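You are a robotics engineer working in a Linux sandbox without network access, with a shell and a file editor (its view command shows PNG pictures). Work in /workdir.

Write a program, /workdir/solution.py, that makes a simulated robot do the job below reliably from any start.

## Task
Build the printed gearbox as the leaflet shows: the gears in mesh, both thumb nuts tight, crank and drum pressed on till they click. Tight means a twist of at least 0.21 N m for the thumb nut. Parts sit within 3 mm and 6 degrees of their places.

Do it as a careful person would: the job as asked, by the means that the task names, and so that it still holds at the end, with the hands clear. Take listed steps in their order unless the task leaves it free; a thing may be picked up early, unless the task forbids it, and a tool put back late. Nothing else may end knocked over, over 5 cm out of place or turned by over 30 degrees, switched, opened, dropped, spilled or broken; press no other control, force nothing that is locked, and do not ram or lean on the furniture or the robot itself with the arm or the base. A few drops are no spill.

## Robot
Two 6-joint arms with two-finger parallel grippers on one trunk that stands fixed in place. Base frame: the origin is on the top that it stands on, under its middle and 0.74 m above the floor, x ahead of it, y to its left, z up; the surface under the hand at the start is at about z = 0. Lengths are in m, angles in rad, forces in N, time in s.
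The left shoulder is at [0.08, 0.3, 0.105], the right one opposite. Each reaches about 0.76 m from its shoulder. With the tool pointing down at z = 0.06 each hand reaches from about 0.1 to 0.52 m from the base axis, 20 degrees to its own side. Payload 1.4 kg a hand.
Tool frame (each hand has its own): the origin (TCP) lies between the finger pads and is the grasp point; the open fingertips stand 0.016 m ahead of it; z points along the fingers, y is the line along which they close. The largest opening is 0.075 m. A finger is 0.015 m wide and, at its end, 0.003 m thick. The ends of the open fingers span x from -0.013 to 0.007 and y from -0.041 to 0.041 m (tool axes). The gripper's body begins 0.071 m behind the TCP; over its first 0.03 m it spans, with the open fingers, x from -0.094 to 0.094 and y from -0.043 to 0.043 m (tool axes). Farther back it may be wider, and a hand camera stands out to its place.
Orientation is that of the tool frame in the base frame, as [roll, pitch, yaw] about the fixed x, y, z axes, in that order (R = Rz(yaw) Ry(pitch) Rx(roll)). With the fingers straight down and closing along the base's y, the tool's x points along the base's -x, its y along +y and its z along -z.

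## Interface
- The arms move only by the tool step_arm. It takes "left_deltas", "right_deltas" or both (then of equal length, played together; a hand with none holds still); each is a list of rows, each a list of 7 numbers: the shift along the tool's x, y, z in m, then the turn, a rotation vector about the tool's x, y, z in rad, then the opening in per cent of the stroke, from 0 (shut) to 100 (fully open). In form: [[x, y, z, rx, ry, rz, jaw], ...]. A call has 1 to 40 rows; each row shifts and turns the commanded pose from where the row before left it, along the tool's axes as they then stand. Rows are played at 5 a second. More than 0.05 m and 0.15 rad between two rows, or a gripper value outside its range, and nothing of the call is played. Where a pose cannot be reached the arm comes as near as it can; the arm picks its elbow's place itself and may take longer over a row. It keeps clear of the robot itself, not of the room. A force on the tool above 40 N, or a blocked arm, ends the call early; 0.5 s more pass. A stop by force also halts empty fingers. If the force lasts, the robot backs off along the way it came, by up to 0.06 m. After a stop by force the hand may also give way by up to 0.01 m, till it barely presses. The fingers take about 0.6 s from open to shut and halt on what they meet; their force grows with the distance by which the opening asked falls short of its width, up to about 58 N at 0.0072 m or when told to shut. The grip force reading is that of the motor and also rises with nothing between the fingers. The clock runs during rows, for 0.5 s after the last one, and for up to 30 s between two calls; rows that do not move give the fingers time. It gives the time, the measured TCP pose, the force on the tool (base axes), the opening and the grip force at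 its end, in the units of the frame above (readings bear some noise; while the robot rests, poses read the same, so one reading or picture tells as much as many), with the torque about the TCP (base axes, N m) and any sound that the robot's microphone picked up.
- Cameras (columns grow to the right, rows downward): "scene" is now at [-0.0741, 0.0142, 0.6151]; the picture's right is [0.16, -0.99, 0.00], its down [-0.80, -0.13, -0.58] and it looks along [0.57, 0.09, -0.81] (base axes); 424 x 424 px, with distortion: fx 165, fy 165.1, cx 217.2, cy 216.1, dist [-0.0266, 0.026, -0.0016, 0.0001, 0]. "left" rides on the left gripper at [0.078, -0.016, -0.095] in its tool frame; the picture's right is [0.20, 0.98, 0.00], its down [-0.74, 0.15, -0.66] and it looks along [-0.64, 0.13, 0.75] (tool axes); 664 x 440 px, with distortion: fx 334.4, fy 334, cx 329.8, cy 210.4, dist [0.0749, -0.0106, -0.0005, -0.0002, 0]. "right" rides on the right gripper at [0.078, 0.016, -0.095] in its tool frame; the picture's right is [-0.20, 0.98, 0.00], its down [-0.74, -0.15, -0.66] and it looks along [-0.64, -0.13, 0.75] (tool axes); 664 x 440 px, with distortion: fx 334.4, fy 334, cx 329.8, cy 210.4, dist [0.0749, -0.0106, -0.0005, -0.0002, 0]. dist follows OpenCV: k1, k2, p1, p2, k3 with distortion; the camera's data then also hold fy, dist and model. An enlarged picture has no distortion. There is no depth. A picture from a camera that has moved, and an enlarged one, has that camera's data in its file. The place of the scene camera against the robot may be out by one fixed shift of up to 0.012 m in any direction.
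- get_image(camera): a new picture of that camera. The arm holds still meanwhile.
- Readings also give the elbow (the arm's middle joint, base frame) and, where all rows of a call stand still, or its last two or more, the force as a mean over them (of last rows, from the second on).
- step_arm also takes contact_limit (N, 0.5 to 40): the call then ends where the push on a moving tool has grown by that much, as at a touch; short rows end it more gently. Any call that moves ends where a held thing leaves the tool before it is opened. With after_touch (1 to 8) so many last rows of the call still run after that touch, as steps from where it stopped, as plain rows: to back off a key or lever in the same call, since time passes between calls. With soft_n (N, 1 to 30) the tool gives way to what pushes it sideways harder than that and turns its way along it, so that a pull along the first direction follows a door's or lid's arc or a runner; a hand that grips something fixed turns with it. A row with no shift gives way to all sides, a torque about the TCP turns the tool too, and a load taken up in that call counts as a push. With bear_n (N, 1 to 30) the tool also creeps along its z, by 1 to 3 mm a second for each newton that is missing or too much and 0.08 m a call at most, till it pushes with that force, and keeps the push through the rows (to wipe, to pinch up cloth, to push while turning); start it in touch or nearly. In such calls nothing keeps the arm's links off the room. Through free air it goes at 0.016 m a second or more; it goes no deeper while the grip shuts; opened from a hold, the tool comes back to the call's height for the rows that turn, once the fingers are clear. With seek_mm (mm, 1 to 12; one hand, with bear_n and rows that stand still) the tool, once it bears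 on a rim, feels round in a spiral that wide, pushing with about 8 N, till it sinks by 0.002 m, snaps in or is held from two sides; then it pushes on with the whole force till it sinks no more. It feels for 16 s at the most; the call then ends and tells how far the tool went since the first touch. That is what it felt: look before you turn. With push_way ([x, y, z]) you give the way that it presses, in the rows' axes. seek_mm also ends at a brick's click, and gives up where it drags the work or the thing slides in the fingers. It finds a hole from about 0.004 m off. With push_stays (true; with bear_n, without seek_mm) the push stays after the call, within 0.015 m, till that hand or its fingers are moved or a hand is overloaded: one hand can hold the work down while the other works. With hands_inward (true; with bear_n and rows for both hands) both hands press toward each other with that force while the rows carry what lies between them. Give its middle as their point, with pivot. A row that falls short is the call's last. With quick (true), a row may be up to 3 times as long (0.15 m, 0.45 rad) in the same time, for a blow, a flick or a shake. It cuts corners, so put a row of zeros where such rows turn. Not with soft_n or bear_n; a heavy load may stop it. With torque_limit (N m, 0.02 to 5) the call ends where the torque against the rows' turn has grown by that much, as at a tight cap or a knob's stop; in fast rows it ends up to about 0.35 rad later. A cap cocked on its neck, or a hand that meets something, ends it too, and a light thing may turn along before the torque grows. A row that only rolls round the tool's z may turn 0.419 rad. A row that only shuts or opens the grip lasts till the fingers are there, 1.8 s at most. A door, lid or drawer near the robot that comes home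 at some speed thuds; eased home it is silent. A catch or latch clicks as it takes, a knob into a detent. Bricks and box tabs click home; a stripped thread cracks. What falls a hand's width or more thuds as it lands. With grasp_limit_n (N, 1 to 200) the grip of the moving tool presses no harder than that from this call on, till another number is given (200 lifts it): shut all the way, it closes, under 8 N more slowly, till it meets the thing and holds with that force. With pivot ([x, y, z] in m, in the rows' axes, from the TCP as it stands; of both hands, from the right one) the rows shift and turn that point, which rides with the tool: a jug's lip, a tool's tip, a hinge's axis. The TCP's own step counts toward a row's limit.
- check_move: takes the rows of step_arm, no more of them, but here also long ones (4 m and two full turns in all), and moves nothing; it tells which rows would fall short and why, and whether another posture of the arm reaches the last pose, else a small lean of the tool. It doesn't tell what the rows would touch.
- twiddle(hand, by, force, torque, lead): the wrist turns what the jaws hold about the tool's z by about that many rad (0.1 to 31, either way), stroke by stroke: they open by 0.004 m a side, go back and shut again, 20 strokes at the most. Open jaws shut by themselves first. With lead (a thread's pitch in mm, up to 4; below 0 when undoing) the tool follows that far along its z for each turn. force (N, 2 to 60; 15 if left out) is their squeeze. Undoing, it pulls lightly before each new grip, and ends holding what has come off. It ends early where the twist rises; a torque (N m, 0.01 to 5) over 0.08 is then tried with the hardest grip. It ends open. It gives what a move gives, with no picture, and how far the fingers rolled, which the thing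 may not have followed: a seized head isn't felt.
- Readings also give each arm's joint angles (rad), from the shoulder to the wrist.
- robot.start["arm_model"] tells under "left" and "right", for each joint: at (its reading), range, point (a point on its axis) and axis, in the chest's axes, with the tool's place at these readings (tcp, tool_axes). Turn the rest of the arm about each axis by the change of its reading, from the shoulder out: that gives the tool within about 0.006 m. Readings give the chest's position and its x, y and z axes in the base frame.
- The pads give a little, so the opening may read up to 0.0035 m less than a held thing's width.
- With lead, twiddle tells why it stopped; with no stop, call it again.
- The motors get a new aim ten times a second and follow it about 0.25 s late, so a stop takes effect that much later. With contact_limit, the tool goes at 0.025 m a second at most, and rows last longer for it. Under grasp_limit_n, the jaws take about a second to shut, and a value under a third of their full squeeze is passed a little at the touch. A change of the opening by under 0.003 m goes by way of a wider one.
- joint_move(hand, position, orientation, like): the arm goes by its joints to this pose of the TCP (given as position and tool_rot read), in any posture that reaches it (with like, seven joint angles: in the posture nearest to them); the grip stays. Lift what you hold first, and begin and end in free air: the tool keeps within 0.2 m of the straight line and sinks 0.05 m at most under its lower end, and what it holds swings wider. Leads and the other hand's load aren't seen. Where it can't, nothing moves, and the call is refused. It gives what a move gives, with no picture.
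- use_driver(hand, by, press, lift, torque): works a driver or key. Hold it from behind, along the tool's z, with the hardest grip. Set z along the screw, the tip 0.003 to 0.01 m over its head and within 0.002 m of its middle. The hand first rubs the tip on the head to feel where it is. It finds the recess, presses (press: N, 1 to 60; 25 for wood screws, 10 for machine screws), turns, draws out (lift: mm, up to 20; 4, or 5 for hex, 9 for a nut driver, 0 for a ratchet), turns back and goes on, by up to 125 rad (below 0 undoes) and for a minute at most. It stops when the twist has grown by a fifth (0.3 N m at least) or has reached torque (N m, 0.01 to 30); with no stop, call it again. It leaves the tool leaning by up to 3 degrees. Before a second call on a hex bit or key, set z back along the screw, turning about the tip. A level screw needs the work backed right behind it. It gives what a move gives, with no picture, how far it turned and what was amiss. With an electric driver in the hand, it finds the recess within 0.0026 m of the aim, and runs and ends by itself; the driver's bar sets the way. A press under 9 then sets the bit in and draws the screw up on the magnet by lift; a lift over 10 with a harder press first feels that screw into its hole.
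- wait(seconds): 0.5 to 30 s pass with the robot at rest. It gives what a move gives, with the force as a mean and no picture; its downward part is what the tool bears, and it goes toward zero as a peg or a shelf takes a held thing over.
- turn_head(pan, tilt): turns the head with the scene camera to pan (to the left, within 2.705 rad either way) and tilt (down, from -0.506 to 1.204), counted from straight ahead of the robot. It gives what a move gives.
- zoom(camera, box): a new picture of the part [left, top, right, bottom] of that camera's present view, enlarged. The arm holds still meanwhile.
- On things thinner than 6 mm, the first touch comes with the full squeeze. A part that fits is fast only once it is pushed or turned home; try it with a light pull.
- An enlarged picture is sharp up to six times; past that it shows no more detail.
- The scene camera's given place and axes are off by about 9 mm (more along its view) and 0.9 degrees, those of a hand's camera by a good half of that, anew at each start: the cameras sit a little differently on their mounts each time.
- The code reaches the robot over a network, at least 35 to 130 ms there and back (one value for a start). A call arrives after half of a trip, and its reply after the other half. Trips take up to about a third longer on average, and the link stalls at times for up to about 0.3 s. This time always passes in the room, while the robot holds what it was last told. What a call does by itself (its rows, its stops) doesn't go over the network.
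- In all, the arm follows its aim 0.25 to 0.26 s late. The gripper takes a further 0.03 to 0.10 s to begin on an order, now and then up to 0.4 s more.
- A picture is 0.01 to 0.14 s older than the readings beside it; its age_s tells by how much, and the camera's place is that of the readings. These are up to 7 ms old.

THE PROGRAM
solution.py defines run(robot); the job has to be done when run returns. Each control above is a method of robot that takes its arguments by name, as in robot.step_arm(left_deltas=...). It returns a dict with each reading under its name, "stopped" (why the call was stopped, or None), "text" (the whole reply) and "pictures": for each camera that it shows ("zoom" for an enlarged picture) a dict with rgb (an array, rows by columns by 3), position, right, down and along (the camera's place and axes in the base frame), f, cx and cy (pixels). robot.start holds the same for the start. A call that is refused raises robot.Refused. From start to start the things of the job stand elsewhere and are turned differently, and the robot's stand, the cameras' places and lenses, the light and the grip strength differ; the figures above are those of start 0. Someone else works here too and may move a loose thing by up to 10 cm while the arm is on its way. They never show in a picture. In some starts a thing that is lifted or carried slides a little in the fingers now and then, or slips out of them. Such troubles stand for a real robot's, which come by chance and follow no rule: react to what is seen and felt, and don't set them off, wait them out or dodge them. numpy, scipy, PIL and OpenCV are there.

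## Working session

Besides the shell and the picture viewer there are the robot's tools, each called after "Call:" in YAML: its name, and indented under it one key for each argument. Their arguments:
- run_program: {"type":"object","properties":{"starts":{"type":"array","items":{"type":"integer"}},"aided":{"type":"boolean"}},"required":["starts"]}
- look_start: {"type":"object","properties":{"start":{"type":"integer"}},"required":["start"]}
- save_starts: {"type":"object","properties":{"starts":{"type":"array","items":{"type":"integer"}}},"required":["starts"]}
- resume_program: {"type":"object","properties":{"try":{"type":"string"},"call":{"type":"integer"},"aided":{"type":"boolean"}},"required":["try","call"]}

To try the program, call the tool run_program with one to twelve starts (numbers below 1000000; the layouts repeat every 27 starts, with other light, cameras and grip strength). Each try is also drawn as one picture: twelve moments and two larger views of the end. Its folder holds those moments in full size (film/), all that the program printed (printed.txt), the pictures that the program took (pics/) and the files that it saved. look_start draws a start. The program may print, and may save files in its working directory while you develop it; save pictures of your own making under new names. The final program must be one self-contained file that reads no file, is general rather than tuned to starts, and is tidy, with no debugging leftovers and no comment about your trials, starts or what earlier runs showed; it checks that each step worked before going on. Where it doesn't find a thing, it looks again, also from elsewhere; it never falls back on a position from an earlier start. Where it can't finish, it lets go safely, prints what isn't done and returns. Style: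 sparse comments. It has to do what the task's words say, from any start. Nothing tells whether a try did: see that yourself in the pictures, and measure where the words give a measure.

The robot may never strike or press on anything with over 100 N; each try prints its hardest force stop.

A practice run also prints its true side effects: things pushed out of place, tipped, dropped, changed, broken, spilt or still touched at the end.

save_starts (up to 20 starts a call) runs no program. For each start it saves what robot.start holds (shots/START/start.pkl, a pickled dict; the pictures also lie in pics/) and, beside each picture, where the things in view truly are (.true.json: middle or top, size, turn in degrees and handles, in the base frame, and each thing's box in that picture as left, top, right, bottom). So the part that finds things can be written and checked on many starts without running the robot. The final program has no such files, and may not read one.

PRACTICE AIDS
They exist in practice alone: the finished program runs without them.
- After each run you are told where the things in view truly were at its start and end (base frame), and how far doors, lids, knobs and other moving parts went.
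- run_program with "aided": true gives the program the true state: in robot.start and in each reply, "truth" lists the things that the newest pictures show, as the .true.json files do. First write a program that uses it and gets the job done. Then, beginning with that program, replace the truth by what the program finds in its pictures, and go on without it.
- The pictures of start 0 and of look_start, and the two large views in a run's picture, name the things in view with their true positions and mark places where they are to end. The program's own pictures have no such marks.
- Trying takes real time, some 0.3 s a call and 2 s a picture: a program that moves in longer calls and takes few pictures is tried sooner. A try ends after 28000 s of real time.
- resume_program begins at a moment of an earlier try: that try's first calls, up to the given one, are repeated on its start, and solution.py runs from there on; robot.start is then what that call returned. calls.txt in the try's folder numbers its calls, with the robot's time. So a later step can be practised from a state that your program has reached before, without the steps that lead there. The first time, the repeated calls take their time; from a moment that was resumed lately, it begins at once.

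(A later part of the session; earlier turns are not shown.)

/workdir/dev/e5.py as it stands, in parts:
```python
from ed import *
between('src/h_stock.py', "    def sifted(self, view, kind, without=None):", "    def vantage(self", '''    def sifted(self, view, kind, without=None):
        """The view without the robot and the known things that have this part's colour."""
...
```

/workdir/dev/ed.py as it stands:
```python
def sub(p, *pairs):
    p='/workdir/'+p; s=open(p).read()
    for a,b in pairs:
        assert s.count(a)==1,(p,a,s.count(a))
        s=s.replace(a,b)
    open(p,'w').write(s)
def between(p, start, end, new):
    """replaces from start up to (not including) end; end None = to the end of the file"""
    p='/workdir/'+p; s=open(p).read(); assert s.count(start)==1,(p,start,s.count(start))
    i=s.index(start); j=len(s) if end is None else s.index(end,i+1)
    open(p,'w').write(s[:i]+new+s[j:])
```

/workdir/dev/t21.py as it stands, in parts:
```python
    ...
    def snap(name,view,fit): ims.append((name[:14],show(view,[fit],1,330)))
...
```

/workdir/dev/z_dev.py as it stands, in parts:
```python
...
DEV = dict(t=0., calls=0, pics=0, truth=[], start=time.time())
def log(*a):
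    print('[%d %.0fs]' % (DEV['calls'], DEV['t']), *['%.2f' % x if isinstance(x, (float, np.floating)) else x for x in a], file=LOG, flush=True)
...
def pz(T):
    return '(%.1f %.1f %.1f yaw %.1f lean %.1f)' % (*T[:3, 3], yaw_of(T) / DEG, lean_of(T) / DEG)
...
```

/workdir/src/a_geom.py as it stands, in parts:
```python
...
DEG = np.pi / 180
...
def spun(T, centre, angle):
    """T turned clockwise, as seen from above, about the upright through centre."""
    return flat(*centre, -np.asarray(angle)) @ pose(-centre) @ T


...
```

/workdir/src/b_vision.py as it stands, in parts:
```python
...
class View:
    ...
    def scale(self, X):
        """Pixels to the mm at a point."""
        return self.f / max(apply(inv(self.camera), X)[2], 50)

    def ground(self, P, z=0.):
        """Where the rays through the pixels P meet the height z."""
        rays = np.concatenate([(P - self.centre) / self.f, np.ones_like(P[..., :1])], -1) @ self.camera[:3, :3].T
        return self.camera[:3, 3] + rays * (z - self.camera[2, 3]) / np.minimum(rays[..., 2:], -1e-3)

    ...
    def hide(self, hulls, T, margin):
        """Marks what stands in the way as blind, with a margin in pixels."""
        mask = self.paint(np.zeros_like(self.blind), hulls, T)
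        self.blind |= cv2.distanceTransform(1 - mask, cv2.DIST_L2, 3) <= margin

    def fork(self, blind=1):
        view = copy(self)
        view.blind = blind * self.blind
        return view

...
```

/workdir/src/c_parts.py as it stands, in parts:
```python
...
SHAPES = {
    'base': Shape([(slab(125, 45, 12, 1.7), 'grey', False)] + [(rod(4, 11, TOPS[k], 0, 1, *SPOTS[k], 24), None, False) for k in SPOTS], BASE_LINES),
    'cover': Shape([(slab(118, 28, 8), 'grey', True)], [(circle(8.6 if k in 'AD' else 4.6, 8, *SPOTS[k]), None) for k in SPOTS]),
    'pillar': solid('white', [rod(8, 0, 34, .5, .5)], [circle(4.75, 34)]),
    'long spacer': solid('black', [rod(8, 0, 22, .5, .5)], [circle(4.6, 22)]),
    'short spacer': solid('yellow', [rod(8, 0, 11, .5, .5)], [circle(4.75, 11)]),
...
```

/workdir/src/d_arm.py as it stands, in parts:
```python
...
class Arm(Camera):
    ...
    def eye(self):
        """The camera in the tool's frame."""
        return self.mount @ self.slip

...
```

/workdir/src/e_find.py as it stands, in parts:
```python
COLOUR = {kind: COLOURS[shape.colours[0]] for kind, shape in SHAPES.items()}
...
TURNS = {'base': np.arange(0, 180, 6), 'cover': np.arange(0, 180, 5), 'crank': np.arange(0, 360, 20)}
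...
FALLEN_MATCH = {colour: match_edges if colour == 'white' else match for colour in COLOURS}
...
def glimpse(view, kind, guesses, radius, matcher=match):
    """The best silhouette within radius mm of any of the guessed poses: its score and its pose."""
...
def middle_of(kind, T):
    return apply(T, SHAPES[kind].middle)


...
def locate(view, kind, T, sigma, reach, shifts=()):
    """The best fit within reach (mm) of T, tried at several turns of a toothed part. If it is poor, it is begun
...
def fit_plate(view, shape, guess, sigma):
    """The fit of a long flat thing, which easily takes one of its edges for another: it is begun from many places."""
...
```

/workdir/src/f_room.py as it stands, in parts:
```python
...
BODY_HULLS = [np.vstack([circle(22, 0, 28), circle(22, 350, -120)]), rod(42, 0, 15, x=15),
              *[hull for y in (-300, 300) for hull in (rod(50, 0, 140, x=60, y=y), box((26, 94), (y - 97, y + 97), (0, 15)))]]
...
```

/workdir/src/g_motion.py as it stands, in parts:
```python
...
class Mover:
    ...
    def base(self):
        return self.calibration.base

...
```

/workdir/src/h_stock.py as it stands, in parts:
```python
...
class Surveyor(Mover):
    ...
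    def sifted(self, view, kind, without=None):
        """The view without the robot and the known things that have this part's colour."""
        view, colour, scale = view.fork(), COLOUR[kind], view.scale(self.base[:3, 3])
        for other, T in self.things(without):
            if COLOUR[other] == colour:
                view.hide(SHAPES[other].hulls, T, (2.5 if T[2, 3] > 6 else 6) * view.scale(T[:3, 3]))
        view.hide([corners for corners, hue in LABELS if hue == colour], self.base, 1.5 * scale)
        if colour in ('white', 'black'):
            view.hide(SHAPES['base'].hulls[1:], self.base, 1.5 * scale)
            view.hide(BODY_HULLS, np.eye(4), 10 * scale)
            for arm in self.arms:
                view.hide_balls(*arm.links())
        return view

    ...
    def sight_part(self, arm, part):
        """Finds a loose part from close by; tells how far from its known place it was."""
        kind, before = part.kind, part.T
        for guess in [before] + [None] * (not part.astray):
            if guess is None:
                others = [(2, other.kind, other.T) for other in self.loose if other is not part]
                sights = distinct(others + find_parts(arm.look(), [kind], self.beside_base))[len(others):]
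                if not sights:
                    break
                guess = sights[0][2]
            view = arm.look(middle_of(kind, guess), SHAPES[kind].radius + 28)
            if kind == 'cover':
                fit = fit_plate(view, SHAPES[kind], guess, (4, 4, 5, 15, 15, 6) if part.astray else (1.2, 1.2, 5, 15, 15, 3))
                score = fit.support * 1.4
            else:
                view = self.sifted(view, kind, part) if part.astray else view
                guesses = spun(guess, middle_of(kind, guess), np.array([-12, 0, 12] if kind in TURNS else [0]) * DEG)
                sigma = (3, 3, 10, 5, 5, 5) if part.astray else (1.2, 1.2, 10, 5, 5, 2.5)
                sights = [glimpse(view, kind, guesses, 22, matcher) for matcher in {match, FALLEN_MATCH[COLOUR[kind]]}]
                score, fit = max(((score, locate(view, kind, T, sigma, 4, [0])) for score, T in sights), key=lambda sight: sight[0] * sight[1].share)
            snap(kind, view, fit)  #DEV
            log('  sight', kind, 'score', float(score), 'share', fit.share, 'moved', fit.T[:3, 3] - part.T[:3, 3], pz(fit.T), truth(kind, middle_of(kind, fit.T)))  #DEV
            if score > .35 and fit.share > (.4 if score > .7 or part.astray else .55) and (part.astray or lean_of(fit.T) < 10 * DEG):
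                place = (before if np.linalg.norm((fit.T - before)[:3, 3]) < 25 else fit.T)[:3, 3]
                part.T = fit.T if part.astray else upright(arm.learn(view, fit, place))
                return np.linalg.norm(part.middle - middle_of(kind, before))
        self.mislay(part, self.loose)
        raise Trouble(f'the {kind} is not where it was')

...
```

```bash
cd /workdir && cat src/g_motion.py src/f_room.py
```

```text
# How a part is gripped: its width there, the height of the fingertips above its bottom, the offset along its x, and the yaws.
Hold = namedtuple('Hold', 'width height x yaws', defaults=(0., np.arange(0, 360, 12)))
HOLDS = {'long spacer': Hold(16, 8), 'short spacer': Hold(16, 2), 'pillar': Hold(16, 17), 'input pinion': Hold(16, 26),
         'output gear': Hold(16, 12.5), 'double gear': Hold(28.3, 12.5, 0, np.arange(9, 360, 36)), 'thumb nut': Hold(28, 4.5),
         'winding drum': Hold(40, 1.5), 'crank': Hold(22, 2, 0, [0, 150, 165, 180, 195, 210]), 'cover': Hold(56, 1.5, 0, [0, 180])}
# Holds of a steeply tilted hand, which serve only to bring a part out of a tight place.
STEEP_HOLDS = {'crank': Hold(14, 19, 27.7), 'winding drum': Hold(40, 10), 'double gear': Hold(28.3, 12.5, 0, np.arange(9, 360, 12))}
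STEEP = 28 * DEG
# Holds on a part that has fallen; their height is that of the middle of the pads.
RESCUE_HOLDS = {'pillar': [Hold(16, 25), Hold(16, 17)], 'long spacer': [Hold(16, 14)], 'short spacer': [Hold(16, 9.5)],
                'winding drum': [Hold(40, 11)], 'thumb nut': [Hold(28, 11)], 'input pinion': [Hold(16, 37), Hold(16, 22)],
                'output gear': [Hold(54, 9), Hold(16, 21)], 'double gear': [Hold(54, 9), Hold(54, 2), Hold(28.3, 21)],
                'crank': [Hold(14, 24, 27.7), Hold(22, 10)]}
# For a part that is let go: up to which lean it falls upright, up to which on its side, and the leans of its other rests.
FALLS = {'pillar': (13, 180, 90), 'long spacer': (20, 180, 90), 'short spacer': (40, 180, 90), 'winding drum': (50, 180, 90),
         'input pinion': (22, 180, 101), 'crank': (28, 180, 90), 'thumb nut': (58, 103, 90, 180),
         'output gear': (72, 92, 90, 135), 'double gear': (72, 92, 90, 180), 'cover': (10, 10, 0, 0)}
YAWS = np.arange(0, 360, 12) * DEG
TILTS = np.array([0, 8, -10, 16, -20, 24, -32, 32, 37, -38, 42, -44, 48, 55]) * DEG
PAD = np.array([1., 0., 9.])
SALUTE, TUCK = np.array([[0, -35, 85, 62, 90, 0], [0, -15, 100, 80, 90, 0]]) * DEG
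HIGH = 74.


class Part:
    """astray: it does not stand upright on the table."""

    def __init__(self, kind, T, spot=None, astray=False):
        self.kind, self.T, self.spot, self.astray = kind, T, spot, astray

    @property
    def middle(self):
        return middle_of(self.kind, self.T)

    @property
    def needs_rescue(self):
        return self.astray and self.kind in RESCUE_HOLDS

    def holds(self, tilt):
        return RESCUE_HOLDS[self.kind] if self.needs_rescue else [hold_of(self.kind, tilt)]

    def opening(self, hold):
        return hold.width + (10 if self.astray else 18)


def hold_of(kind, tilt):
    return (STEEP_HOLDS if abs(tilt) > STEEP else HOLDS).get(kind, HOLDS[kind])


def grasps(kind, tilt):
    """Poses of the tool in the part's frame."""
    hold = hold_of(kind, tilt)
    R = tool_down(np.array(hold.yaws)[:, None] * DEG, tilt)
    return pose((hold.x, 0, hold.height + overhang(tilt)) - R @ PAD, R)


def overhang(tilt):
    """How far the fingertips reach below the middle of the pads."""
    return 7 * np.cos(tilt) + 6 * abs(np.sin(tilt))


def rescue_grasps(part, hold, tilt):
    """Poses of the tool that close square to the axis of a fallen part, and the tool's tilt that would stand it upright in each."""
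    shape, axis, R = SHAPES[part.kind], part.T[:3, 2], tool_down(YAWS[:, None], tilt)
    R = R[np.abs(R[:, :, 1] @ axis) < .3]
    R = rot(unit(np.cross(axis, R[:, :, 1])) * np.arcsin(R[:, :, 1] @ axis)[:, None]) @ R
    side = np.where((R[:, :, 2] @ axis > 0) & (part.kind in TUBES), -1, 1)
    points = apply(part.T, (hold.x, 0, shape.middle[2])) + np.outer(side * (hold.height - shape.middle[2]), axis)
    floor = underside(part.kind, part.T) + 1.5 + overhang(tilt) + np.abs(R[:, 2, 1]) * (hold.width / 2 + 9)
    points[:, 2] = np.maximum(points[:, 2], floor)
    return pose(points - R @ PAD, R), np.arctan2(-side * (R[:, :, 0] @ axis), -side * (R[:, :, 2] @ axis))


class Mover:
    """Knows where things are, and moves one arm at a time among them."""

    def __init__(self, robot):
        self.robot, self.calibration = robot, Calibration()
        self.head = Head(robot, self.calibration)
        self.arms = [Arm(robot, hand, self.calibration) for hand in ('left', 'right')]
        self.room, self.loose, self.built, self.shunned = None, [], [], []

    @property
    def base(self):
        return self.calibration.base

    def things(self, without=None):
        return [(part.kind, T @ part.T) for parts, T in ((self.loose, np.eye(4)), (self.built, self.base)) for part in parts if part is not without]

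    def obstacles(self, arm, without=None):
        other = self.arms[arm is self.arms[0]]
        centres, radii = other.balls(SALUTE * (0, 1, 1, 1, 1, 1), 75)
        blocks = [block(pose(c), 0, 0, r + 5, c[2] + r, c[2] - r) for c, r in zip(centres, radii - 8) if r > 12]
        blocks += [block(flat(*other.chain.foot), 0, 0, 57, 125), *BODY, *self.room.walls, *blocks_of('base', self.base)]
        for part in self.built:
            blocks += blocks_of(part.kind, self.base @ part.T) * (part is not without)
        for part in self.loose:
            blocks += blocks_of(part.kind, part.T, 2) * (part is not without)
        return blocks

    @staticmethod
    def leeway(arm, q, blocks, gap=None):
        centres, radii = arm.balls(q, gap)
        hand = len(radii) - sum(map(len, arm.limbs))
        turret = clearance([block(flat(*arm.chain.foot), 0, 0, 58, 125)], centres[..., :hand, :], radii[:hand])
        M = arm.chain.links(q)[1]
        X = (centres[..., :hand, :] - M[..., None, :3, 3]) @ M[..., :3, :3] - arm.chain.points[1]
        upper_arm = np.linalg.norm(np.maximum(np.abs(X - (0, 0, 140)) - (20, 20, 120), 0), axis=-1) - 10 - radii[:hand]
        return np.min([clearance(blocks, centres, radii), turret, upper_arm.min(-1), (centres[..., 2] - radii)[..., radii > 1.5].min(-1) - 7], 0)

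    def costs(self, arm, ways, blocks, gap):
        """How awkward each way (a few poses of the tool) is; infinite where it cannot be gone."""
        q = arm.chain.solve(ways)
        margin, cost = arm.margin(q).min(1), np.full(len(q), np.inf)
        ok = margin > .025
        if ok.any():
            leeway = np.maximum(self.leeway(arm, q[ok], blocks, gap).min(1), -5)
            cost[ok] = np.where(leeway > -4.5, 8 * np.exp(-leeway / 3) + np.exp(-leeway / 15), np.inf)
            cost[ok] += 3 * np.exp(-margin[ok] / .06) + .08 * q[ok, 0, 5] ** 2 + 2 * (q[ok, 0, 4] - np.pi / 2) ** 2
        return cost + self.aversion(arm, ways[:, 0])

    def aversion(self, arm, poses):
        """A cost for being near a pose from which something has failed."""
        apart = [np.linalg.norm((poses - T)[:, :3] * (1, 1, 1, 1 / 80), axis=(1, 2)) for culprit, T in self.shunned if culprit is arm]
        return sum(4 * np.exp(-(a / .35) ** 2) for a in apart)

    def persist(self, attempt, *arguments, patience=80):
        """Repeats an attempt till it gives something other than False."""
        reason = 'it cannot be brought there'
        while patience > 0:
            try:
                if attempt(*arguments) is not False:
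                    return
                patience -= 8
            except (Trouble, self.robot.Refused, ValueError, cv2.error) as trouble:
                reason, patience = trouble, patience - (2 if isinstance(trouble, NoWay) else 6)
                log('TROUBLE', repr(trouble), '' if isinstance(trouble, Trouble) else traceback.format_exc())  #DEV
        raise Trouble(reason)

    @contextmanager
    def trying(self, arm, T):
        try:
            yield
        except Trouble:
            self.shunned.append((arm, T))
            raise

    @staticmethod
    def in_view(arm, poses, points):
        """Which points the hand's camera has before it, clear of the fingers, from each pose."""
        cameras = poses @ arm.eye
        X = (points - cameras[..., None, :3, 3]) @ cameras[..., :3, :3]
        return (np.abs(X[..., 0]) < .9 * X[..., 2]) & (X[..., 1] > -.58 * X[..., 2]) & (X[..., 1] < .25 * X[..., 2]) & (X[..., 2] < 420)

    def view_of_base(self, arm, poses):
        return self.in_view(arm, poses, apply(self.base, box(np.linspace(-125, 125, 7), (-45, 0, 45), [12]))).mean(-1)

    @staticmethod
    def lowest(arm, q):
        centres, radii = arm.balls(q)
        return (centres[..., 2] - radii).min(-1)

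    def rise(self, arm, q, blocks):
        """Joint angles from q up to where the hand passes over everything on the table."""
        T, lack = arm.chain.forward(q), HIGH - self.lowest(arm, q)
        if lack < 1:
            return q[None]
        out, best = np.r_[unit(T[:2, 3] - arm.chain.foot), 0], (-np.inf, q[None])
        for tilt, back in ((0, 0), (8, 0), (16, 0), (0, 30), (8, 30), (25, 10), (16, 50), (-10, 0), (0, -30), (-15, -30)):
            top = pose(T[:3, 3] + lack * UP - back * out, rot(np.cross(out, UP) * tilt * DEG) @ T[:3, :3])
            if arm.margin(arm.chain.solve(top)) > 0:
                path = arm.chain.solve(between(T, shifted(top, UP * (HIGH - self.lowest(arm, arm.chain.solve(top)))), 6))
                if arm.margin(path[1:]).min() > .02:
                    leeway = self.leeway(arm, path, blocks)
                    if leeway.min() > min(leeway[0] - .5, 12):
                        return path
                    best = max(best, (leeway[1:].min(), path), key=lambda b: b[0])
        return best[1]

    def travel(self, arm, goal, then=()):
        """Takes the hand over everything to a pose or to joint angles, if it can go on from there to the
        poses in then. The other arm makes way first."""
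        other = self.arms[arm is self.arms[0]]
        if goal is not SALUTE and np.abs(other.q - SALUTE).max() > .25:
            self.travel(other, SALUTE)
        arm.regain()
        blocks = self.obstacles(arm)
        up, down = (self.rise(arm, q, blocks) for q in (arm.q, arm.chain.solve(goal) if goal.ndim == 2 else goal))
        a, b = up[-1], down[-1]
        tucked = [np.r_[q[0], TUCK[1:5], q[5]] for q in (a, b)]
        routes, arrival = [], [*down[::-1][1:], *map(arm.chain.solve, then)]
        for stops in ([], self.rise(arm, (a + b) / 2, blocks)[-1:], tucked[:1], tucked[1:], tucked, [TUCK], [tucked[0], TUCK, tucked[1]]):
            stops = [a, *stops, b]
            path = np.vstack([np.linspace(p, q, 14) for p, q in zip(stops, stops[1:])])
            leeway = np.minimum(self.leeway(arm, path, blocks), 2 * (self.lowest(arm, path) - min(HIGH, *self.lowest(arm, path[[0, -1]])) + 15))
            if leeway.min() > min(leeway[0] - 2, -3):
                routes.append((max(min(leeway[0] - 2, leeway[-1] - 2, 15) - leeway.min(), 0), stops, path[::len(path) // 20 + 1]))
        for lack, stops, samples in sorted(routes, key=lambda route: route[0]):
            barred = self.barred(arm, [*up[1:], *samples, b, *arrival])
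            if not barred:
                log('  travel', arm.name, 'stops', len(stops), 'lack', float(lack))  #DEV
                tight = self.leeway(arm, np.vstack([samples, down]), BODY + self.room.walls).min() < 15
                return arm.follow(np.vstack([up[1:-1], stops, down[::-1][1:]]), *(13, .05) * int(tight))
            if barred <= len(arrival) + 1:
                break
        raise NoWay('there is no free way')

    def barred(self, arm, path):
        """How many of the last joint angles of a path the robot's own body keeps the arm from."""
        rows = arm.rows(arm.chain.forward(np.array([q - arm.error(q) for q in path[-40:]])))[0]
        try:
            text = self.robot.check_move(**{arm.name + '_deltas': rows})['text']
        except self.robot.Refused as refusal:
            log('  check refused', refusal)  #DEV
            return 0
        if 'every row' not in text: log('  check', len(rows), text[:200])  #DEV
        first = re.search(r'row (\d+): the arm would meet', text)
        return len(rows) + 1 - int(first[1]) if first else 0


# Upright cylinders around each part: offset along its x, radius, height.
COLUMNS = {'pillar': [(0, 8, 34)], 'long spacer': [(0, 8, 22)], 'short spacer': [(0, 8, 11)], 'thumb nut': [(0, 14, 14)],
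           'winding drum': [(0, 20, 18)], 'crank': [(0, 11, 12), (16, 7, 8), (28, 7, 30)],
           'input pinion': [(0, 15, 10), (0, 8, 44.5), (0, 4.8, 56)], 'double gear': [(0, 27.4, 10), (0, 15, 22)],
           'output gear': [(0, 27.4, 10), (0, 8, 22.2), (0, 4.8, 34)]}


def block(T, half_x, half_y, radius, top, bottom=-1e3, slope=0.):
    """An obstacle: a rounded box that may lean toward its x."""
    return (*T[:2, 3], yaw_of(T), half_x, half_y, radius, top, bottom, slope)


# The camera mast and the arms' feet, with the room that the robot keeps from them.
BODY = [block(flat(28, 0), 0, 0, 27, 700, slope=-.425), block(flat(15, 0), 0, 0, 44, 19),
        *[block(flat(60, y), 34, 97, 0, 57) for y in (-300, 300)]]
BODY_HULLS = [np.vstack([circle(22, 0, 28), circle(22, 350, -120)]), rod(42, 0, 15, x=15),
              *[hull for y in (-300, 300) for hull in (rod(50, 0, 140, x=60, y=y), box((26, 94), (y - 97, y + 97), (0, 15)))]]


def blocks_of(kind, T, margin=0.):
    highest = apply(T, SHAPES[kind].vertices)[:, 2].max()
    if kind == 'base':
        return [block(T, 125, 45, margin, 12)] + [block(T @ flat(*SPOTS[k]), 0, 0, 4 + margin, TOPS[k]) for k in SPOTS]
    if kind == 'cover':
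        return [block(T, 118, 28, margin, highest)]
    if lean_of(T) > 7 * DEG:
        return [block(pose(middle_of(kind, T)), 0, 0, SHAPES[kind].radius + margin, highest)]
    return [block(T @ flat(x, 0), 0, 0, r + margin, T[2, 3] + top) for x, r, top in COLUMNS[kind]]


def clearance(blocks, centres, radii):
    """The least distance from the blocks of each set of balls."""
    blocks, flock = np.array(blocks, np.float32), centres.reshape(-1, 3)
    low, high = flock.min(0), flock.max(0)
    apart = np.linalg.norm(blocks[:, :2] - np.clip(blocks[:, :2], low[:2], high[:2]), axis=1) - blocks[:, 3:6].sum(1)
    x, y, yaw, half_x, half_y, radius, top, bottom, slope = blocks[(apart < 90) & (blocks[:, 6] > low[2] - 90)].T
    X, Y, Z = np.moveaxis(centres.astype(np.float32), -1, 0)[..., None]
    u, v = (X - x) * np.cos(yaw) + (Y - y) * np.sin(yaw) - slope * Z, (Y - y) * np.cos(yaw) - (X - x) * np.sin(yaw)
    side = np.hypot(np.maximum(np.abs(u) - half_x, 0), np.maximum(np.abs(v) - half_y, 0)) - radius
    above = np.maximum(Z - top, bottom - Z)
    distance = np.where((side > 0) & (above > 0), np.hypot(side, above), np.maximum(side, above))
    return (distance.min(-1, initial=90) - radii).min(-1)


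def edge_line(along, out):
    """The line out = a + b * along that most of the points lie on, and which of them do."""
    slopes = np.linspace(-.2, .2, 81)
    offsets = out - slopes[:, None] * along
    votes = (np.abs(offsets[:, :, None] - offsets[:, None]) < 4).sum(2) - 20 * np.abs(slopes)[:, None]
    k, i = np.unravel_index(votes.argmax(), votes.shape)
    on = np.abs(offsets[k] - offsets[k, i]) < 7
    return np.median(offsets[k, on]), slopes[k], on


class Room:
    """The table as the scene camera shows it, the walls, and the leaflet that leans at the back."""
    CELL, CORNER = 4., np.array([-160., -520.])

    def __init__(self, views):
        xs, ys = (self.CORNER[k] + self.CELL * np.arange(n) for k, n in enumerate((280, 340)))
        grid = np.stack([*np.meshgrid(xs, ys, indexing='ij'), np.zeros((len(xs), len(ys)))], -1)
        bare, self.seen = np.zeros((2, *grid.shape[:2]), bool)
        for view in sorted(views, key=lambda v: v.f):
            P = view.pixel(grid)
            bare = np.where(view.usable(P), sample(view.colour('table'), P) > .5, bare)
            self.seen |= view.usable(P)
        bare = cv2.morphologyEx(bare.astype(np.uint8), cv2.MORPH_OPEN, np.ones((3, 3)))
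        labels = cv2.connectedComponents(bare, connectivity=4)[1]
        sizes = np.bincount(labels.ravel(), bare.ravel())
        self.bare = (sizes > .15 * sizes.max())[labels]

        rows = (xs > 100) & self.bare.any(1)
        a, b, _ = edge_line(xs[rows], np.where(self.bare, ys, -1e3).max(1)[rows] + self.CELL / 2)
        self.walls = [block(flat(0, a, 0, np.arctan(b)) @ flat(0, 500), 2e3, 500, 5, 2e3)]
        columns = (ys > -330) & (ys < a + b * 500 - 15) & self.bare.any(0)
        ys, depth = ys[columns], np.where(self.bare.T, xs, -1e3).max(1)[columns] + self.CELL / 2
        far = depth > np.percentile(depth, 92) - 40
        a, b, _ = edge_line(ys[far], depth[far])
        self.walls.append(block(flat(a, 0, 0, -np.arctan(b)) @ flat(500, 0), 500, 2e3, 5, 2e3))
        near = depth < a + b * ys - 40
        if near.sum() > 25:
            a, b, on = edge_line(ys[near], depth[near])
            foot = max(np.split(ys[near][on], np.nonzero(np.diff(ys[near][on]) > 80)[0] + 1), key=len)
            self.walls.append(block(flat(a, 0, 0, -np.arctan(b)) @ flat(100, foot[0] + 215), 100, 225, 5, 280, slope=.42))

    def allowed(self, points):
        """Which of the points lie where a part could."""
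        inside = clearance(self.walls, points[:, None] * (1, 1, 0), 0) > 0 if len(points) else True
        return inside & (points[:, 0] > -110) & (points[:, 1] > -380) & (np.abs(np.hypot(points[:, 0] - 20, points[:, 1]) - 500) < 455)

    def cell(self, points):
        return tuple(np.moveaxis(np.clip(np.round((points[..., :2] - self.CORNER) / self.CELL), 0, np.array(self.bare.shape) - 1).astype(int), -1, 0))

    def cells(self, step):
        """Points all over the table."""
        points = box(*[self.CORNER[k] + np.arange(0, self.bare.shape[k] * self.CELL, step) for k in (0, 1)], [0])
        return points[self.allowed(points)]

    def discount(self, points):
        """Counts the small spots at these points as bare table."""
        _, labels, stats, _ = cv2.connectedComponentsWithStats(1 - self.bare.astype(np.uint8))
        spots = labels[self.cell(points)]
        self.bare |= np.isin(labels, spots[stats[spots, 4] * self.CELL ** 2 < 3e4])

    def space(self, points):
        """How much bare table there is around each point."""
        return cv2.distanceTransform(self.bare.astype(np.uint8), cv2.DIST_L2, 3)[self.cell(points)] * self.CELL
```

```bash
cd /workdir && cat src/e_find.py; cat dev/t40.py; cat dev/ed.py
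```

```text
COLOUR = {kind: COLOURS[shape.colours[0]] for kind, shape in SHAPES.items()}
SILHOUETTES = {**SHAPES, 'base': solid('grey', [slab(125, 45, 12)])}
# The turn after which a part looks the same again; 0 for a round one.
PERIOD = {'base': 360, 'cover': 180, 'crank': 360, 'thumb nut': 20, 'input pinion': 36, 'output gear': 18, 'double gear': 36}
TURNS = {'base': np.arange(0, 180, 6), 'cover': np.arange(0, 180, 5), 'crank': np.arange(0, 360, 20)}
# These look the same from either end.
TUBES = ('pillar', 'long spacer', 'short spacer', 'winding drum')
FALLEN_MATCH = {colour: match_edges if colour == 'white' else match for colour in COLOURS}
# These have much the same silhouette when turned over about this height.
DISCS = {'double gear': 5, 'output gear': 5, 'thumb nut': 9.35}


def resting(kind, R):
    """The part turned by R with its lowest point on the table and its middle over the origin."""
    shape = SHAPES[kind]
    return pose(-(R @ shape.middle) * (1, 1, 0) - UP * (shape.vertices @ R[2]).min(), R)


def right_way_up(kind, T, up):
    """The pose, with a tube's top taken to be the end that points along up."""
    return T @ pose(2 * SHAPES[kind].middle, rot((0, np.pi, 0))) if kind in TUBES and T[:3, 2] @ up < 0 else T


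def glimpse(view, kind, guesses, radius, matcher=match):
    """The best silhouette within radius mm of any of the guessed poses: its score and its pose."""
    shape, best = SILHOUETTES[kind], (0., guesses[0])
    for T in guesses:
        middle = apply(T, shape.middle)
        depth = apply(inv(view.camera), middle)[2]
        if depth < shape.radius * .5 + 50:
            continue
        scores, pixels = matcher(view, shape, T, COLOUR[kind], radius * view.f / depth)
        at = np.unravel_index(scores.argmax(), scores.shape)
        if scores[at] > best[0]:
            best = scores[at], shifted(T, view.ground(pixels[at], middle[2]) - middle)
    return best


def glimpses(view, kind, allowed):
    """Scores and poses of all that looks like an upright part of this kind, wherever allowed(points) holds."""
    shape, yaws = SILHOUETTES[kind], np.array(TURNS.get(kind, [0])) * DEG
    rows, columns = np.nonzero(((view.colour(COLOUR[kind]) > .6) & (view.blind == 0))[::2, ::2])
    points = view.ground(2. * np.c_[columns, rows], shape.middle[2])
    points = points[allowed(points)]
    step = max(26, shape.radius * (1.2 if shape.radius < 60 else .7))
    cells, counts = np.unique(np.round(points[:, :2] / step), axis=0, return_counts=True)
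    found = []
    for (x, y), count in zip(cells * step, counts):
        if count * 4 < .18 * (min(shape.radius, 70) * view.scale((x, y, 0))) ** 2:
            continue
        score, T = glimpse(view, kind, flat(x, y, 0, yaws) @ resting(kind, np.eye(3)), step * .7)
        if score > .2:
            score, T = glimpse(view, kind, [T], 6)
        if score > .3 and allowed(apply(T, shape.middle)[None])[0]:
            found.append((score, T))
    return found


def middle_of(kind, T):
    return apply(T, SHAPES[kind].middle)


def underside(kind, T):
    return apply(T, SHAPES[kind].vertices)[:, 2].min()


def distinct(sights):
    """Of sights (score, kind, pose, ...) at one place, the best."""
    kept = []
    for sight in sorted(sights, key=lambda s: -s[0]):
        room = lambda s: min(np.ptp(SHAPES[s[1]].vertices[:, 1]) / 2, 28)
        if all(np.hypot(*(middle_of(*sight[1:3]) - middle_of(*s[1:3]))[:2]) > room(sight) + room(s) for s in kept):
            kept.append(sight)
    return kept


def locate(view, kind, T, sigma, reach, shifts=()):
    """The best fit within reach (mm) of T, tried at several turns of a toothed part. If it is poor, it is begun
    again with each of the shifts, also without regard to colour."""
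    spins = {'double gear': 6, 'input pinion': 3, 'output gear': 3, 'thumb nut': 2}.get(kind, 1) if sigma[2] > 5 else 1
    reach = max(6., reach * view.scale(middle_of(kind, T)))
    guesses = [T] + [T @ flat(0, 0, 0, wrap(k / spins, 1) * PERIOD[kind] * DEG) for k in range(1, spins)]
    fit, T = max(((Fit(view, SHAPES[kind], guess, sigma, reach), guess) for guess in guesses),
                 key=lambda pair: pair[0].count * (1.05 if pair[1] is T else 1))
    rivals = [Fit(view, shapes[kind], shifted(T, d), sigma, reach) for shapes in (SHAPES, PLAIN) * int(fit.share < .7) for d in shifts]
    return max([fit, *rivals], key=lambda fit: fit.count)


def fit_plate(view, shape, guess, sigma):
    """The fit of a long flat thing, which easily takes one of its edges for another: it is begun from many places."""
    scale = min(view.scale(guess[:3, 3]), view.f / 170)
    reach = float(np.clip(2 * max(sigma[3:]) * scale, 7, 70))
    starts = [guess @ flat(u, 0) for u in ((0, 14, -14, 28, -28) if reach > 20 else (0,))]
    fit = max((Fit(view, shape, guess, sigma, reach, start) for start in starts), key=lambda fit: fit.count)
    for step in (3.5, 7, 3.5)[:3 if reach > 20 else 1]:
        rivals = [Fit(view, shape, guess, sigma, 1.4 * step, fit.T @ pose(shift)) for shift in np.vstack([np.eye(3), -np.eye(3)]) * step]
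        fit = max([fit, *rivals], key=lambda fit: fit.count)
    return fit


def upright(T, z=None):
    return flat(*T[:2, 3], T[2, 3] if z is None else z, yaw_of(T))


def label_score(view, T):
    """How well the base's two labels show their colours where T puts them."""
    seen = []
    for corners, colour in LABELS:
        P = view.pixel(apply(T, np.linspace(corners[[0, 3]].mean(0), corners[1:3].mean(0), 12)[1:-1]))
        seen += list(sample(view.colour(colour), P[None])[0][view.usable(P)])
    return np.mean(seen) if len(seen) > 4 else np.nan


def find_base(view, allowed):
    """The fit of the base in a view from afar, or None."""
    for _, _, T in distinct([(score, 'base', T) for score, T in glimpses(view, 'base', allowed) if score > .35]):
        for turn in (0, np.pi):
            fit = locate(view, 'base', T @ flat(0, 0, 0, turn), (1.2, 1.2, 4, 10, 10, 10), 12)
            if fit.share > .6 and fit.support > .3 and label_score(view, fit.T) > .4:
                return fit


def find_parts(view, kinds, allowed):
    """Sights (quality, kind, pose) of upright parts."""
    sights = []
    for kind in kinds:
        for score, _, T in distinct([(score, kind, T) for score, T in glimpses(view, kind, allowed) if score > .45]):
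            fit = locate(view, kind, T, (1, 1, 10, 5, 5, 2), 8 if kind == 'cover' else 5)
            sights.append((score * fit.share * min(fit.support / .3, 1), kind, upright(fit.T, 0)))
    return [sight for sight in sights if sight[0] > .4]


def patches(view, kind, point):
    """Patches of a part's colour, as far away as point: how unlike the part each is in size, and the point under it."""
    mask = ((view.colour(COLOUR[kind]) > .5) & (view.blind == 0)).astype(np.uint8)
    for operation, mm in ((cv2.MORPH_OPEN, 2), (cv2.MORPH_CLOSE, 5)):
        mask = cv2.morphologyEx(mask, operation, cv2.getStructuringElement(cv2.MORPH_ELLIPSE, (int(mm * view.scale(point)) | 1,) * 2))
    _, _, stats, centres = cv2.connectedComponentsWithStats(mask)
    points = view.ground(centres[1:], point[2])
    unlike = [abs(np.log(area / (1.2 * SHAPES[kind].radius * view.scale(X)) ** 2)) for area, X in zip(stats[1:, 4], points)]
    return list(zip(unlike, points))


def outlines(view, kind, points):
    """As patches, by the outline of a tube that stands or lies near one of the points."""
    rests = [resting(kind, R) for R in (np.eye(3), *rot(np.outer(np.arange(0, 180, 15) * DEG, UP)) @ rot((np.pi / 2, 0, 0)))]
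    sights = [glimpse(view, kind, pose(X) @ rests, 15, match_edges) for X in points if view.usable(view.pixel(X), -20)]
    return [(4 * (.95 - score), middle_of(kind, T)) for score, _, T in distinct([(score, kind, T) for score, T in sights])]


def orientations(kind):
    """Rotations that sample all the ways in which a part may lie."""
    step, spins = (30, np.arange(0, 360, 30)) if kind == 'crank' else (15, [0])
    return Rotation.from_euler('ZYZ', [(yaw, lean, spin) for lean in range(0, 91 if kind in TUBES else 181, step) for spin in spins
                                       for yaw in np.linspace(0, 360, int(360 * np.sin(lean * DEG) / step) + 1, endpoint=False)], degrees=True).as_matrix()


def any_pose(views, kind, point):
    """How surely, and in which pose, two views show a part that lies anyhow near a point."""
    middle, R, found, plain = SHAPES[kind].middle, orientations(kind), [], [0] * (COLOUR[kind] == 'white')
    seen = [[glimpse(view, kind, [T], 12, FALLEN_MATCH[COLOUR[kind]]) for view in views] for T in pose(point - R @ middle, R)]
    for k, ((_, A), (_, B)) in enumerate(sorted(seen, key=lambda pair: -pair[0][0] - pair[1][0])[:12]):
        order = -1 if k % 2 else 1
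        (one, other), (A, B) = views[::order], (A, B)[::order]
        first = locate(one, kind, A, (10, 10, 15, 6, 6, 6), 4, plain)
        second = locate(other, kind, shifted(first.T, apply(B, middle) - apply(first.T, middle)), (2, 2, 10, 6, 6, 6), 4, plain)
        apart = np.linalg.norm((first.T - second.T)[:3, 2]) + np.linalg.norm(apply(first.T, middle) - apply(second.T, middle)) / 150
        found.append(((first.share + second.share) / 2 - apart, (first, second)[::order]))
    quality, fits = max(found, key=lambda f: f[0])
    if kind in DISCS:
        twins = [locate(view, kind, fit.T @ pose(UP * 2 * DISCS[kind], rot((np.pi, 0, 0))), (2, 2, 3, 2, 2, 2), 2) for view, fit in zip(views, fits)]
        log('  twins', [(int(lean_of(f.T) / DEG), int(f.merit), round(float(underside(kind, f.T)), 1)) for f in (*fits, *twins)])  #DEV
        fits = max(fits, twins, key=lambda pair: sum(fit.merit + 8 * min(underside(kind, fit.T) + 3, 0) for fit in pair))
    for k in (0, 1): snap(f'any{k}_{kind}', views[k], fits[k])  #DEV
    log('  any', kind, quality, [round(float(f.share), 2) for f in fits], pz(fits[1].T), 'rivals', [(round(float(q), 2), int(lean_of(f[1].T) / DEG)) for q, f in found], truth(kind, middle_of(kind, fits[1].T)))  #DEV
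    return quality, fits[1].T


def find_cover(view, beside, point, base):
    """The fit of the cover, however it has fallen near a point; beside is the view without the base."""
    guesses = [flat(*point[:2], z, yaw) @ pose(R=rot((0, pitch * DEG, 0)))
               for yaw in TURNS['cover'] * DEG for z, pitch in ((3, 0), (32, 15), (32, -15), (62, 0))]
    starts = [T for _, T in sorted((glimpse(beside, 'cover', [T], 110) for T in guesses), key=lambda sight: -sight[0])[:14]]
    starts += [base @ flat(0, v, 60, yaw * DEG) for v in (-16, 0, 16) for yaw in (-10, 0, 10)]
    rough = sorted((Fit(view, SHAPES['cover'], T, (15, 8, 6, 15, 10, 15), 26) for T in starts), key=lambda fit: -fit.merit)
    return max((fit_plate(view, SHAPES['cover'], fit.T, (8, 5, 4, 12, 8, 10)) for fit in rough[:4]), key=lambda fit: fit.merit)
import sys; sys.path.insert(0,'/workdir/dev')
from lib import *
job=load_job('037_start63',510); part=[p for p in job.loose if p.kind=='pillar'][0]
arm,v=hand_view(job,'037_start63',512,'right'); v.hide(fingers(34)+[PALM],arm.T,6)
print(arm.q/DEG, arm.doubt(part.T), v.camera[:3,3]); ims=[]
for m in match,match_edges:
    s,T=glimpse(v,'pillar',[part.T],22,m)
    ray=middle_of('pillar',T)-v.camera[:3,3]
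    for sig,sh in (((1.2,1.2,10,5,5,2.5),[0]),((3,3,10,15,15,10),[0]),((3,3,10,15,15,10),[0,ray*.12,ray*.24,-ray*.12])):
        f=locate(v,'pillar',T,sig,4,sh); print(s,f.share,pz(f.T))
    ims.append(('a',show(v,[f])))
mont(ims,'/workdir/pics/a.png',2,.7)
def sub(p, *pairs):
    p='/workdir/'+p; s=open(p).read()
    for a,b in pairs:
        assert s.count(a)==1,(p,a,s.count(a))
        s=s.replace(a,b)
    open(p,'w').write(s)
def between(p, start, end, new):
    """replaces from start up to (not including) end; end None = to the end of the file"""
    p='/workdir/'+p; s=open(p).read(); assert s.count(start)==1,(p,start,s.count(start))
    i=s.index(start); j=len(s) if end is None else s.index(end,i+1)
    open(p,'w').write(s[:i]+new+s[j:])
```

```bash
cd /workdir/dev && cat > /tmp/e.py <<'EOF'
from ed import *
between('src/h_stock.py', "            if kind == 'cover':\n                fit = fit_plate(view, SHAPES[kind], guess, (4, 4, 5", "            snap(kind, view, fit)  #DEV",
"""            view = self.sifted(view, kind, part) if part.astray and kind != 'cover' else view
            score, fit = find_again(view, kind, guess, *((3.5, 5) if part.astray else (1.2, 2.5)))
            if fit.share < .6:
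                # An arm that is stretched out may be far from the height that it reads.
                rival = find_again(view, kind, guess, 3.5, 11)
                log('  rival', fit.share, rival[1].share, pz(fit.T), pz(rival[1].T))  #DEV
                score, fit = rival if rival[1].share > fit.share + .12 else (score, fit)
""")
sub('src/e_find.py', ("def patches(view, kind, point):", '''def find_again(view, kind, guess, lean, height):
    """The score and the fit of a part near a guessed pose, whose lean and height may be off by so much."""
    if kind == 'cover':
        fit = fit_plate(view, SHAPES[kind], guess, (lean, lean, 5, 15, 15, height + .5))
        return 1.4 * fit.support, fit
    guesses = spun(guess, middle_of(kind, guess), np.array([-12, 0, 12] if kind in TURNS else [0]) * DEG)
    sights = [glimpse(view, kind, guesses, 22, matcher) for matcher in {match, FALLEN_MATCH[COLOUR[kind]]}]
    sigma = (lean, lean, 10, *[max(5, 1.4 * height)] * 2, height)
    return max(((score, locate(view, kind, T, sigma, 4, [0])) for score, T in sights), key=lambda sight: sight[0] * sight[1].share)


def patches(view, kind, point):'''))
sub('src/h_stock.py', ("view, colour, scale = view.fork(), COLOUR[kind], view.scale(self.base[:3, 3])", "view, colour, scale = view.fork(), COLOUR[kind], view.scale(view.ground(view.centre))"),
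 ("view.hide(BODY_HULLS, np.eye(4), 10 * scale)", "view.hide(BODY_HULLS, np.eye(4), 14 * scale)"))
sub('src/g_motion.py', ("(2 if isinstance(trouble, NoWay) else 6)", "(1 if isinstance(trouble, NoWay) else 6)"))
EOF
python3 /tmp/e.py 2>&1 || PYTHONPATH=/workdir/dev python3 /tmp/e.py; cd ..; sed -n 1,140p src/b_vision.py
```

```text
Traceback (most recent call last):
  File "/tmp/e.py", line 1, in <module>
    from ed import *
ModuleNotFoundError: No module named 'ed'


# The log chroma (R/G, B/G) of each material against that of the table.
HUES = {'grey': (-.11, .21), 'yellow': (.09, -.5), 'orange': (.45, -.46), 'green': (-.58, -.23), 'blue': (-.52, .73)}
COLOURS = ['table', 'white', 'black', *HUES]


def ramp(x, low, high):
    return np.clip((x - low) / (high - low), 0, 1)


def sample(image, P):
    P = P.astype(np.float32)
    return cv2.remap(image, P[..., 0], P[..., 1], cv2.INTER_LINEAR, borderMode=cv2.BORDER_REPLICATE)


def camera_of(picture):
    axes = np.array([picture['right'], picture['down'], picture['along']]).T
    return pose(np.array(picture['position']) * 1e3, Rotation.from_matrix(axes).as_matrix())


def log_colours(rgb):
    log = np.log(cv2.GaussianBlur(rgb.astype(np.float32), (0, 0), 1) + 4)
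    return log[..., [0, 2]] - log[..., 1:2], log.mean(2)


def table_chroma(picture):
    """The colour that the table has for this camera."""
    X = apply(inv(camera_of(picture)), box(np.arange(120, 480, 5), np.arange(-380, 400, 5), [0]))
    P = X[:, :2] / np.maximum(X[:, 2:], 5) * picture['f'] + (picture['cx'], picture['cy'])
    chroma = sample(log_colours(picture['rgb'])[0], P[None, ((P > 0) & (P < picture['rgb'].shape[1::-1])).all(1)])[0]
    greyness = chroma @ HUES['grey']
    mode = np.median(chroma[greyness < np.median(greyness)], 0)
    for width in (.1, .06, .04):
        near = np.linalg.norm(chroma - mode, axis=1) < width
        mode = chroma[near].mean(0) if near.any() else mode
    return mode


class View:
    """An undistorted picture, the pose of its camera, and the pixels that are of no use."""

    def __init__(self, picture, table):
        self.rgb, self.f, self.centre = picture['rgb'], picture['f'], np.array([picture['cx'], picture['cy']])
        self.camera, self.size = camera_of(picture), np.array(self.rgb.shape[1::-1])
        self.sharp = cv2.GaussianBlur(self.rgb.astype(np.float32), (0, 0), .6)
        chroma, level = log_colours(self.rgb)
        few = chroma[::5, ::5].reshape(-1, 2)
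        for _ in range(2):
            near = np.linalg.norm(few - table, axis=1) < .05
            table = few[near].mean(0) if near.mean() > .08 else table
        self.chroma, self.maps = chroma - table, {}
        self.table = table  #DEV
        weight = self.colour('table')
        mean = float((weight * level).sum() / weight.sum()) if weight.mean() > .02 else 4.5
        for blur in (14, 4):
            small = [cv2.GaussianBlur(cv2.resize(a, None, fx=.125, fy=.125, interpolation=cv2.INTER_AREA), (0, 0), blur)
                     for a in (weight * level, weight)]
            self.level = level - cv2.resize((small[0] + .02 * mean) / (small[1] + .02), tuple(map(int, self.size)))
            weight = weight * (self.level > -.45)
        self.blind = np.zeros(self.rgb.shape[:2], np.uint8)

    def colour(self, name):
        """How well each pixel matches a material, from 0 to 1."""
        if name not in self.maps:
            if name == 'table':
                p = ramp(np.linalg.norm(self.chroma, axis=2), .16, .09)
            elif name == 'white':
                along = self.chroma @ unit(np.float32(HUES['grey']))
                p = ramp(along, .05, .12) * ramp(np.linalg.norm(self.chroma - np.float32(HUES['grey']), axis=2), .3, .22) * ramp(self.level, -.9, -.6)
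            elif name == 'black':
                p = ramp(np.linalg.norm(self.chroma - np.float32(HUES['grey']) * .7, axis=2), .45, .3) * ramp(self.level - .2 * (1 - self.colour('table')), -.45, -.75)
            else:
                hue = np.float32(HUES[name])
                along = self.chroma @ unit(hue)
                across = np.abs(self.chroma @ unit(hue[::-1] * np.float32([1, -1])))
                size = np.linalg.norm(hue)
                p = ramp(along, .3 * size, .65 * size) * ramp(across - .3 * along, .12, .04)
                if name == 'grey':
                    p = p * ramp(along, .6, .45)
            self.maps[name] = p.astype(np.float32)
        return self.maps[name]

    def edges(self, width):
        """For eight directions, how surely an edge lies across it within so many pixels."""
        if width not in self.maps:
            smooth = cv2.GaussianBlur(self.sharp, (0, 0), .5 + width / 5)
            gx, gy = (cv2.Sobel(smooth, cv2.CV_32F, *order) for order in ((1, 0), (0, 1)))
            slopes = [np.linalg.norm(gx * np.cos(a) + gy * np.sin(a), axis=2) for a in np.arange(8, dtype=np.float32) * np.pi / 8]
            gain = (1 + width / 3) / (smooth.mean(2) + 20)
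            self.maps[width] = [cv2.dilate(np.tanh(np.maximum(slopes[k] - 1.5 * slopes[k - 4], 0) * gain), np.ones((width, width))) for k in range(8)]
        return self.maps[width]

    def project(self, X):
        return X[..., :2] / np.maximum(X[..., 2:], 5) * self.f + self.centre

    def pixel(self, X):
        return self.project(apply(inv(self.camera), X))

    def scale(self, X):
        """Pixels to the mm at a point."""
        return self.f / max(apply(inv(self.camera), X)[2], 50)

    def ground(self, P, z=0.):
        """Where the rays through the pixels P meet the height z."""
        rays = np.concatenate([(P - self.centre) / self.f, np.ones_like(P[..., :1])], -1) @ self.camera[:3, :3].T
        return self.camera[:3, 3] + rays * (z - self.camera[2, 3]) / np.minimum(rays[..., 2:], -1e-3)

    def paint(self, mask, hulls, T, value=1):
        M = inv(self.camera) @ T
        for vertices in hulls:
            X = apply(M, vertices)
            if X[:, 2].max() > 20:
                P = np.round(np.clip(self.project(X), -2e4, 2e4) * 16).astype(np.int32)
                cv2.fillConvexPoly(mask, cv2.convexHull(P), value, shift=4)
        return mask

    def hide(self, hulls, T, margin):
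        """Marks what stands in the way as blind, with a margin in pixels."""
        mask = self.paint(np.zeros_like(self.blind), hulls, T)
        self.blind |= cv2.distanceTransform(1 - mask, cv2.DIST_L2, 3) <= margin

    def fork(self, blind=1):
        view = copy(self)
        view.blind = blind * self.blind
        return view

    def hide_balls(self, centres, radii):
        for X, r in zip(apply(inv(self.camera), centres), radii):
            if X[2] > r:
                cv2.circle(self.blind, np.round(self.project(X)).astype(int).tolist(), int(r * self.f * np.linalg.norm(X) / X[2] ** 2), 1, -1)

    def usable(self, P, border=3):
        inside = ((P > border) & (P < self.size - 1 - border)).all(-1)
        x, y = np.moveaxis(np.clip(np.round(P), 0, self.size - 1).astype(int), -1, 0)
        return inside & (self.blind[y, x] == 0)


class Shape:
    """Convex solids (vertices, colour, whether their creases show; None for one that only hides others)
```

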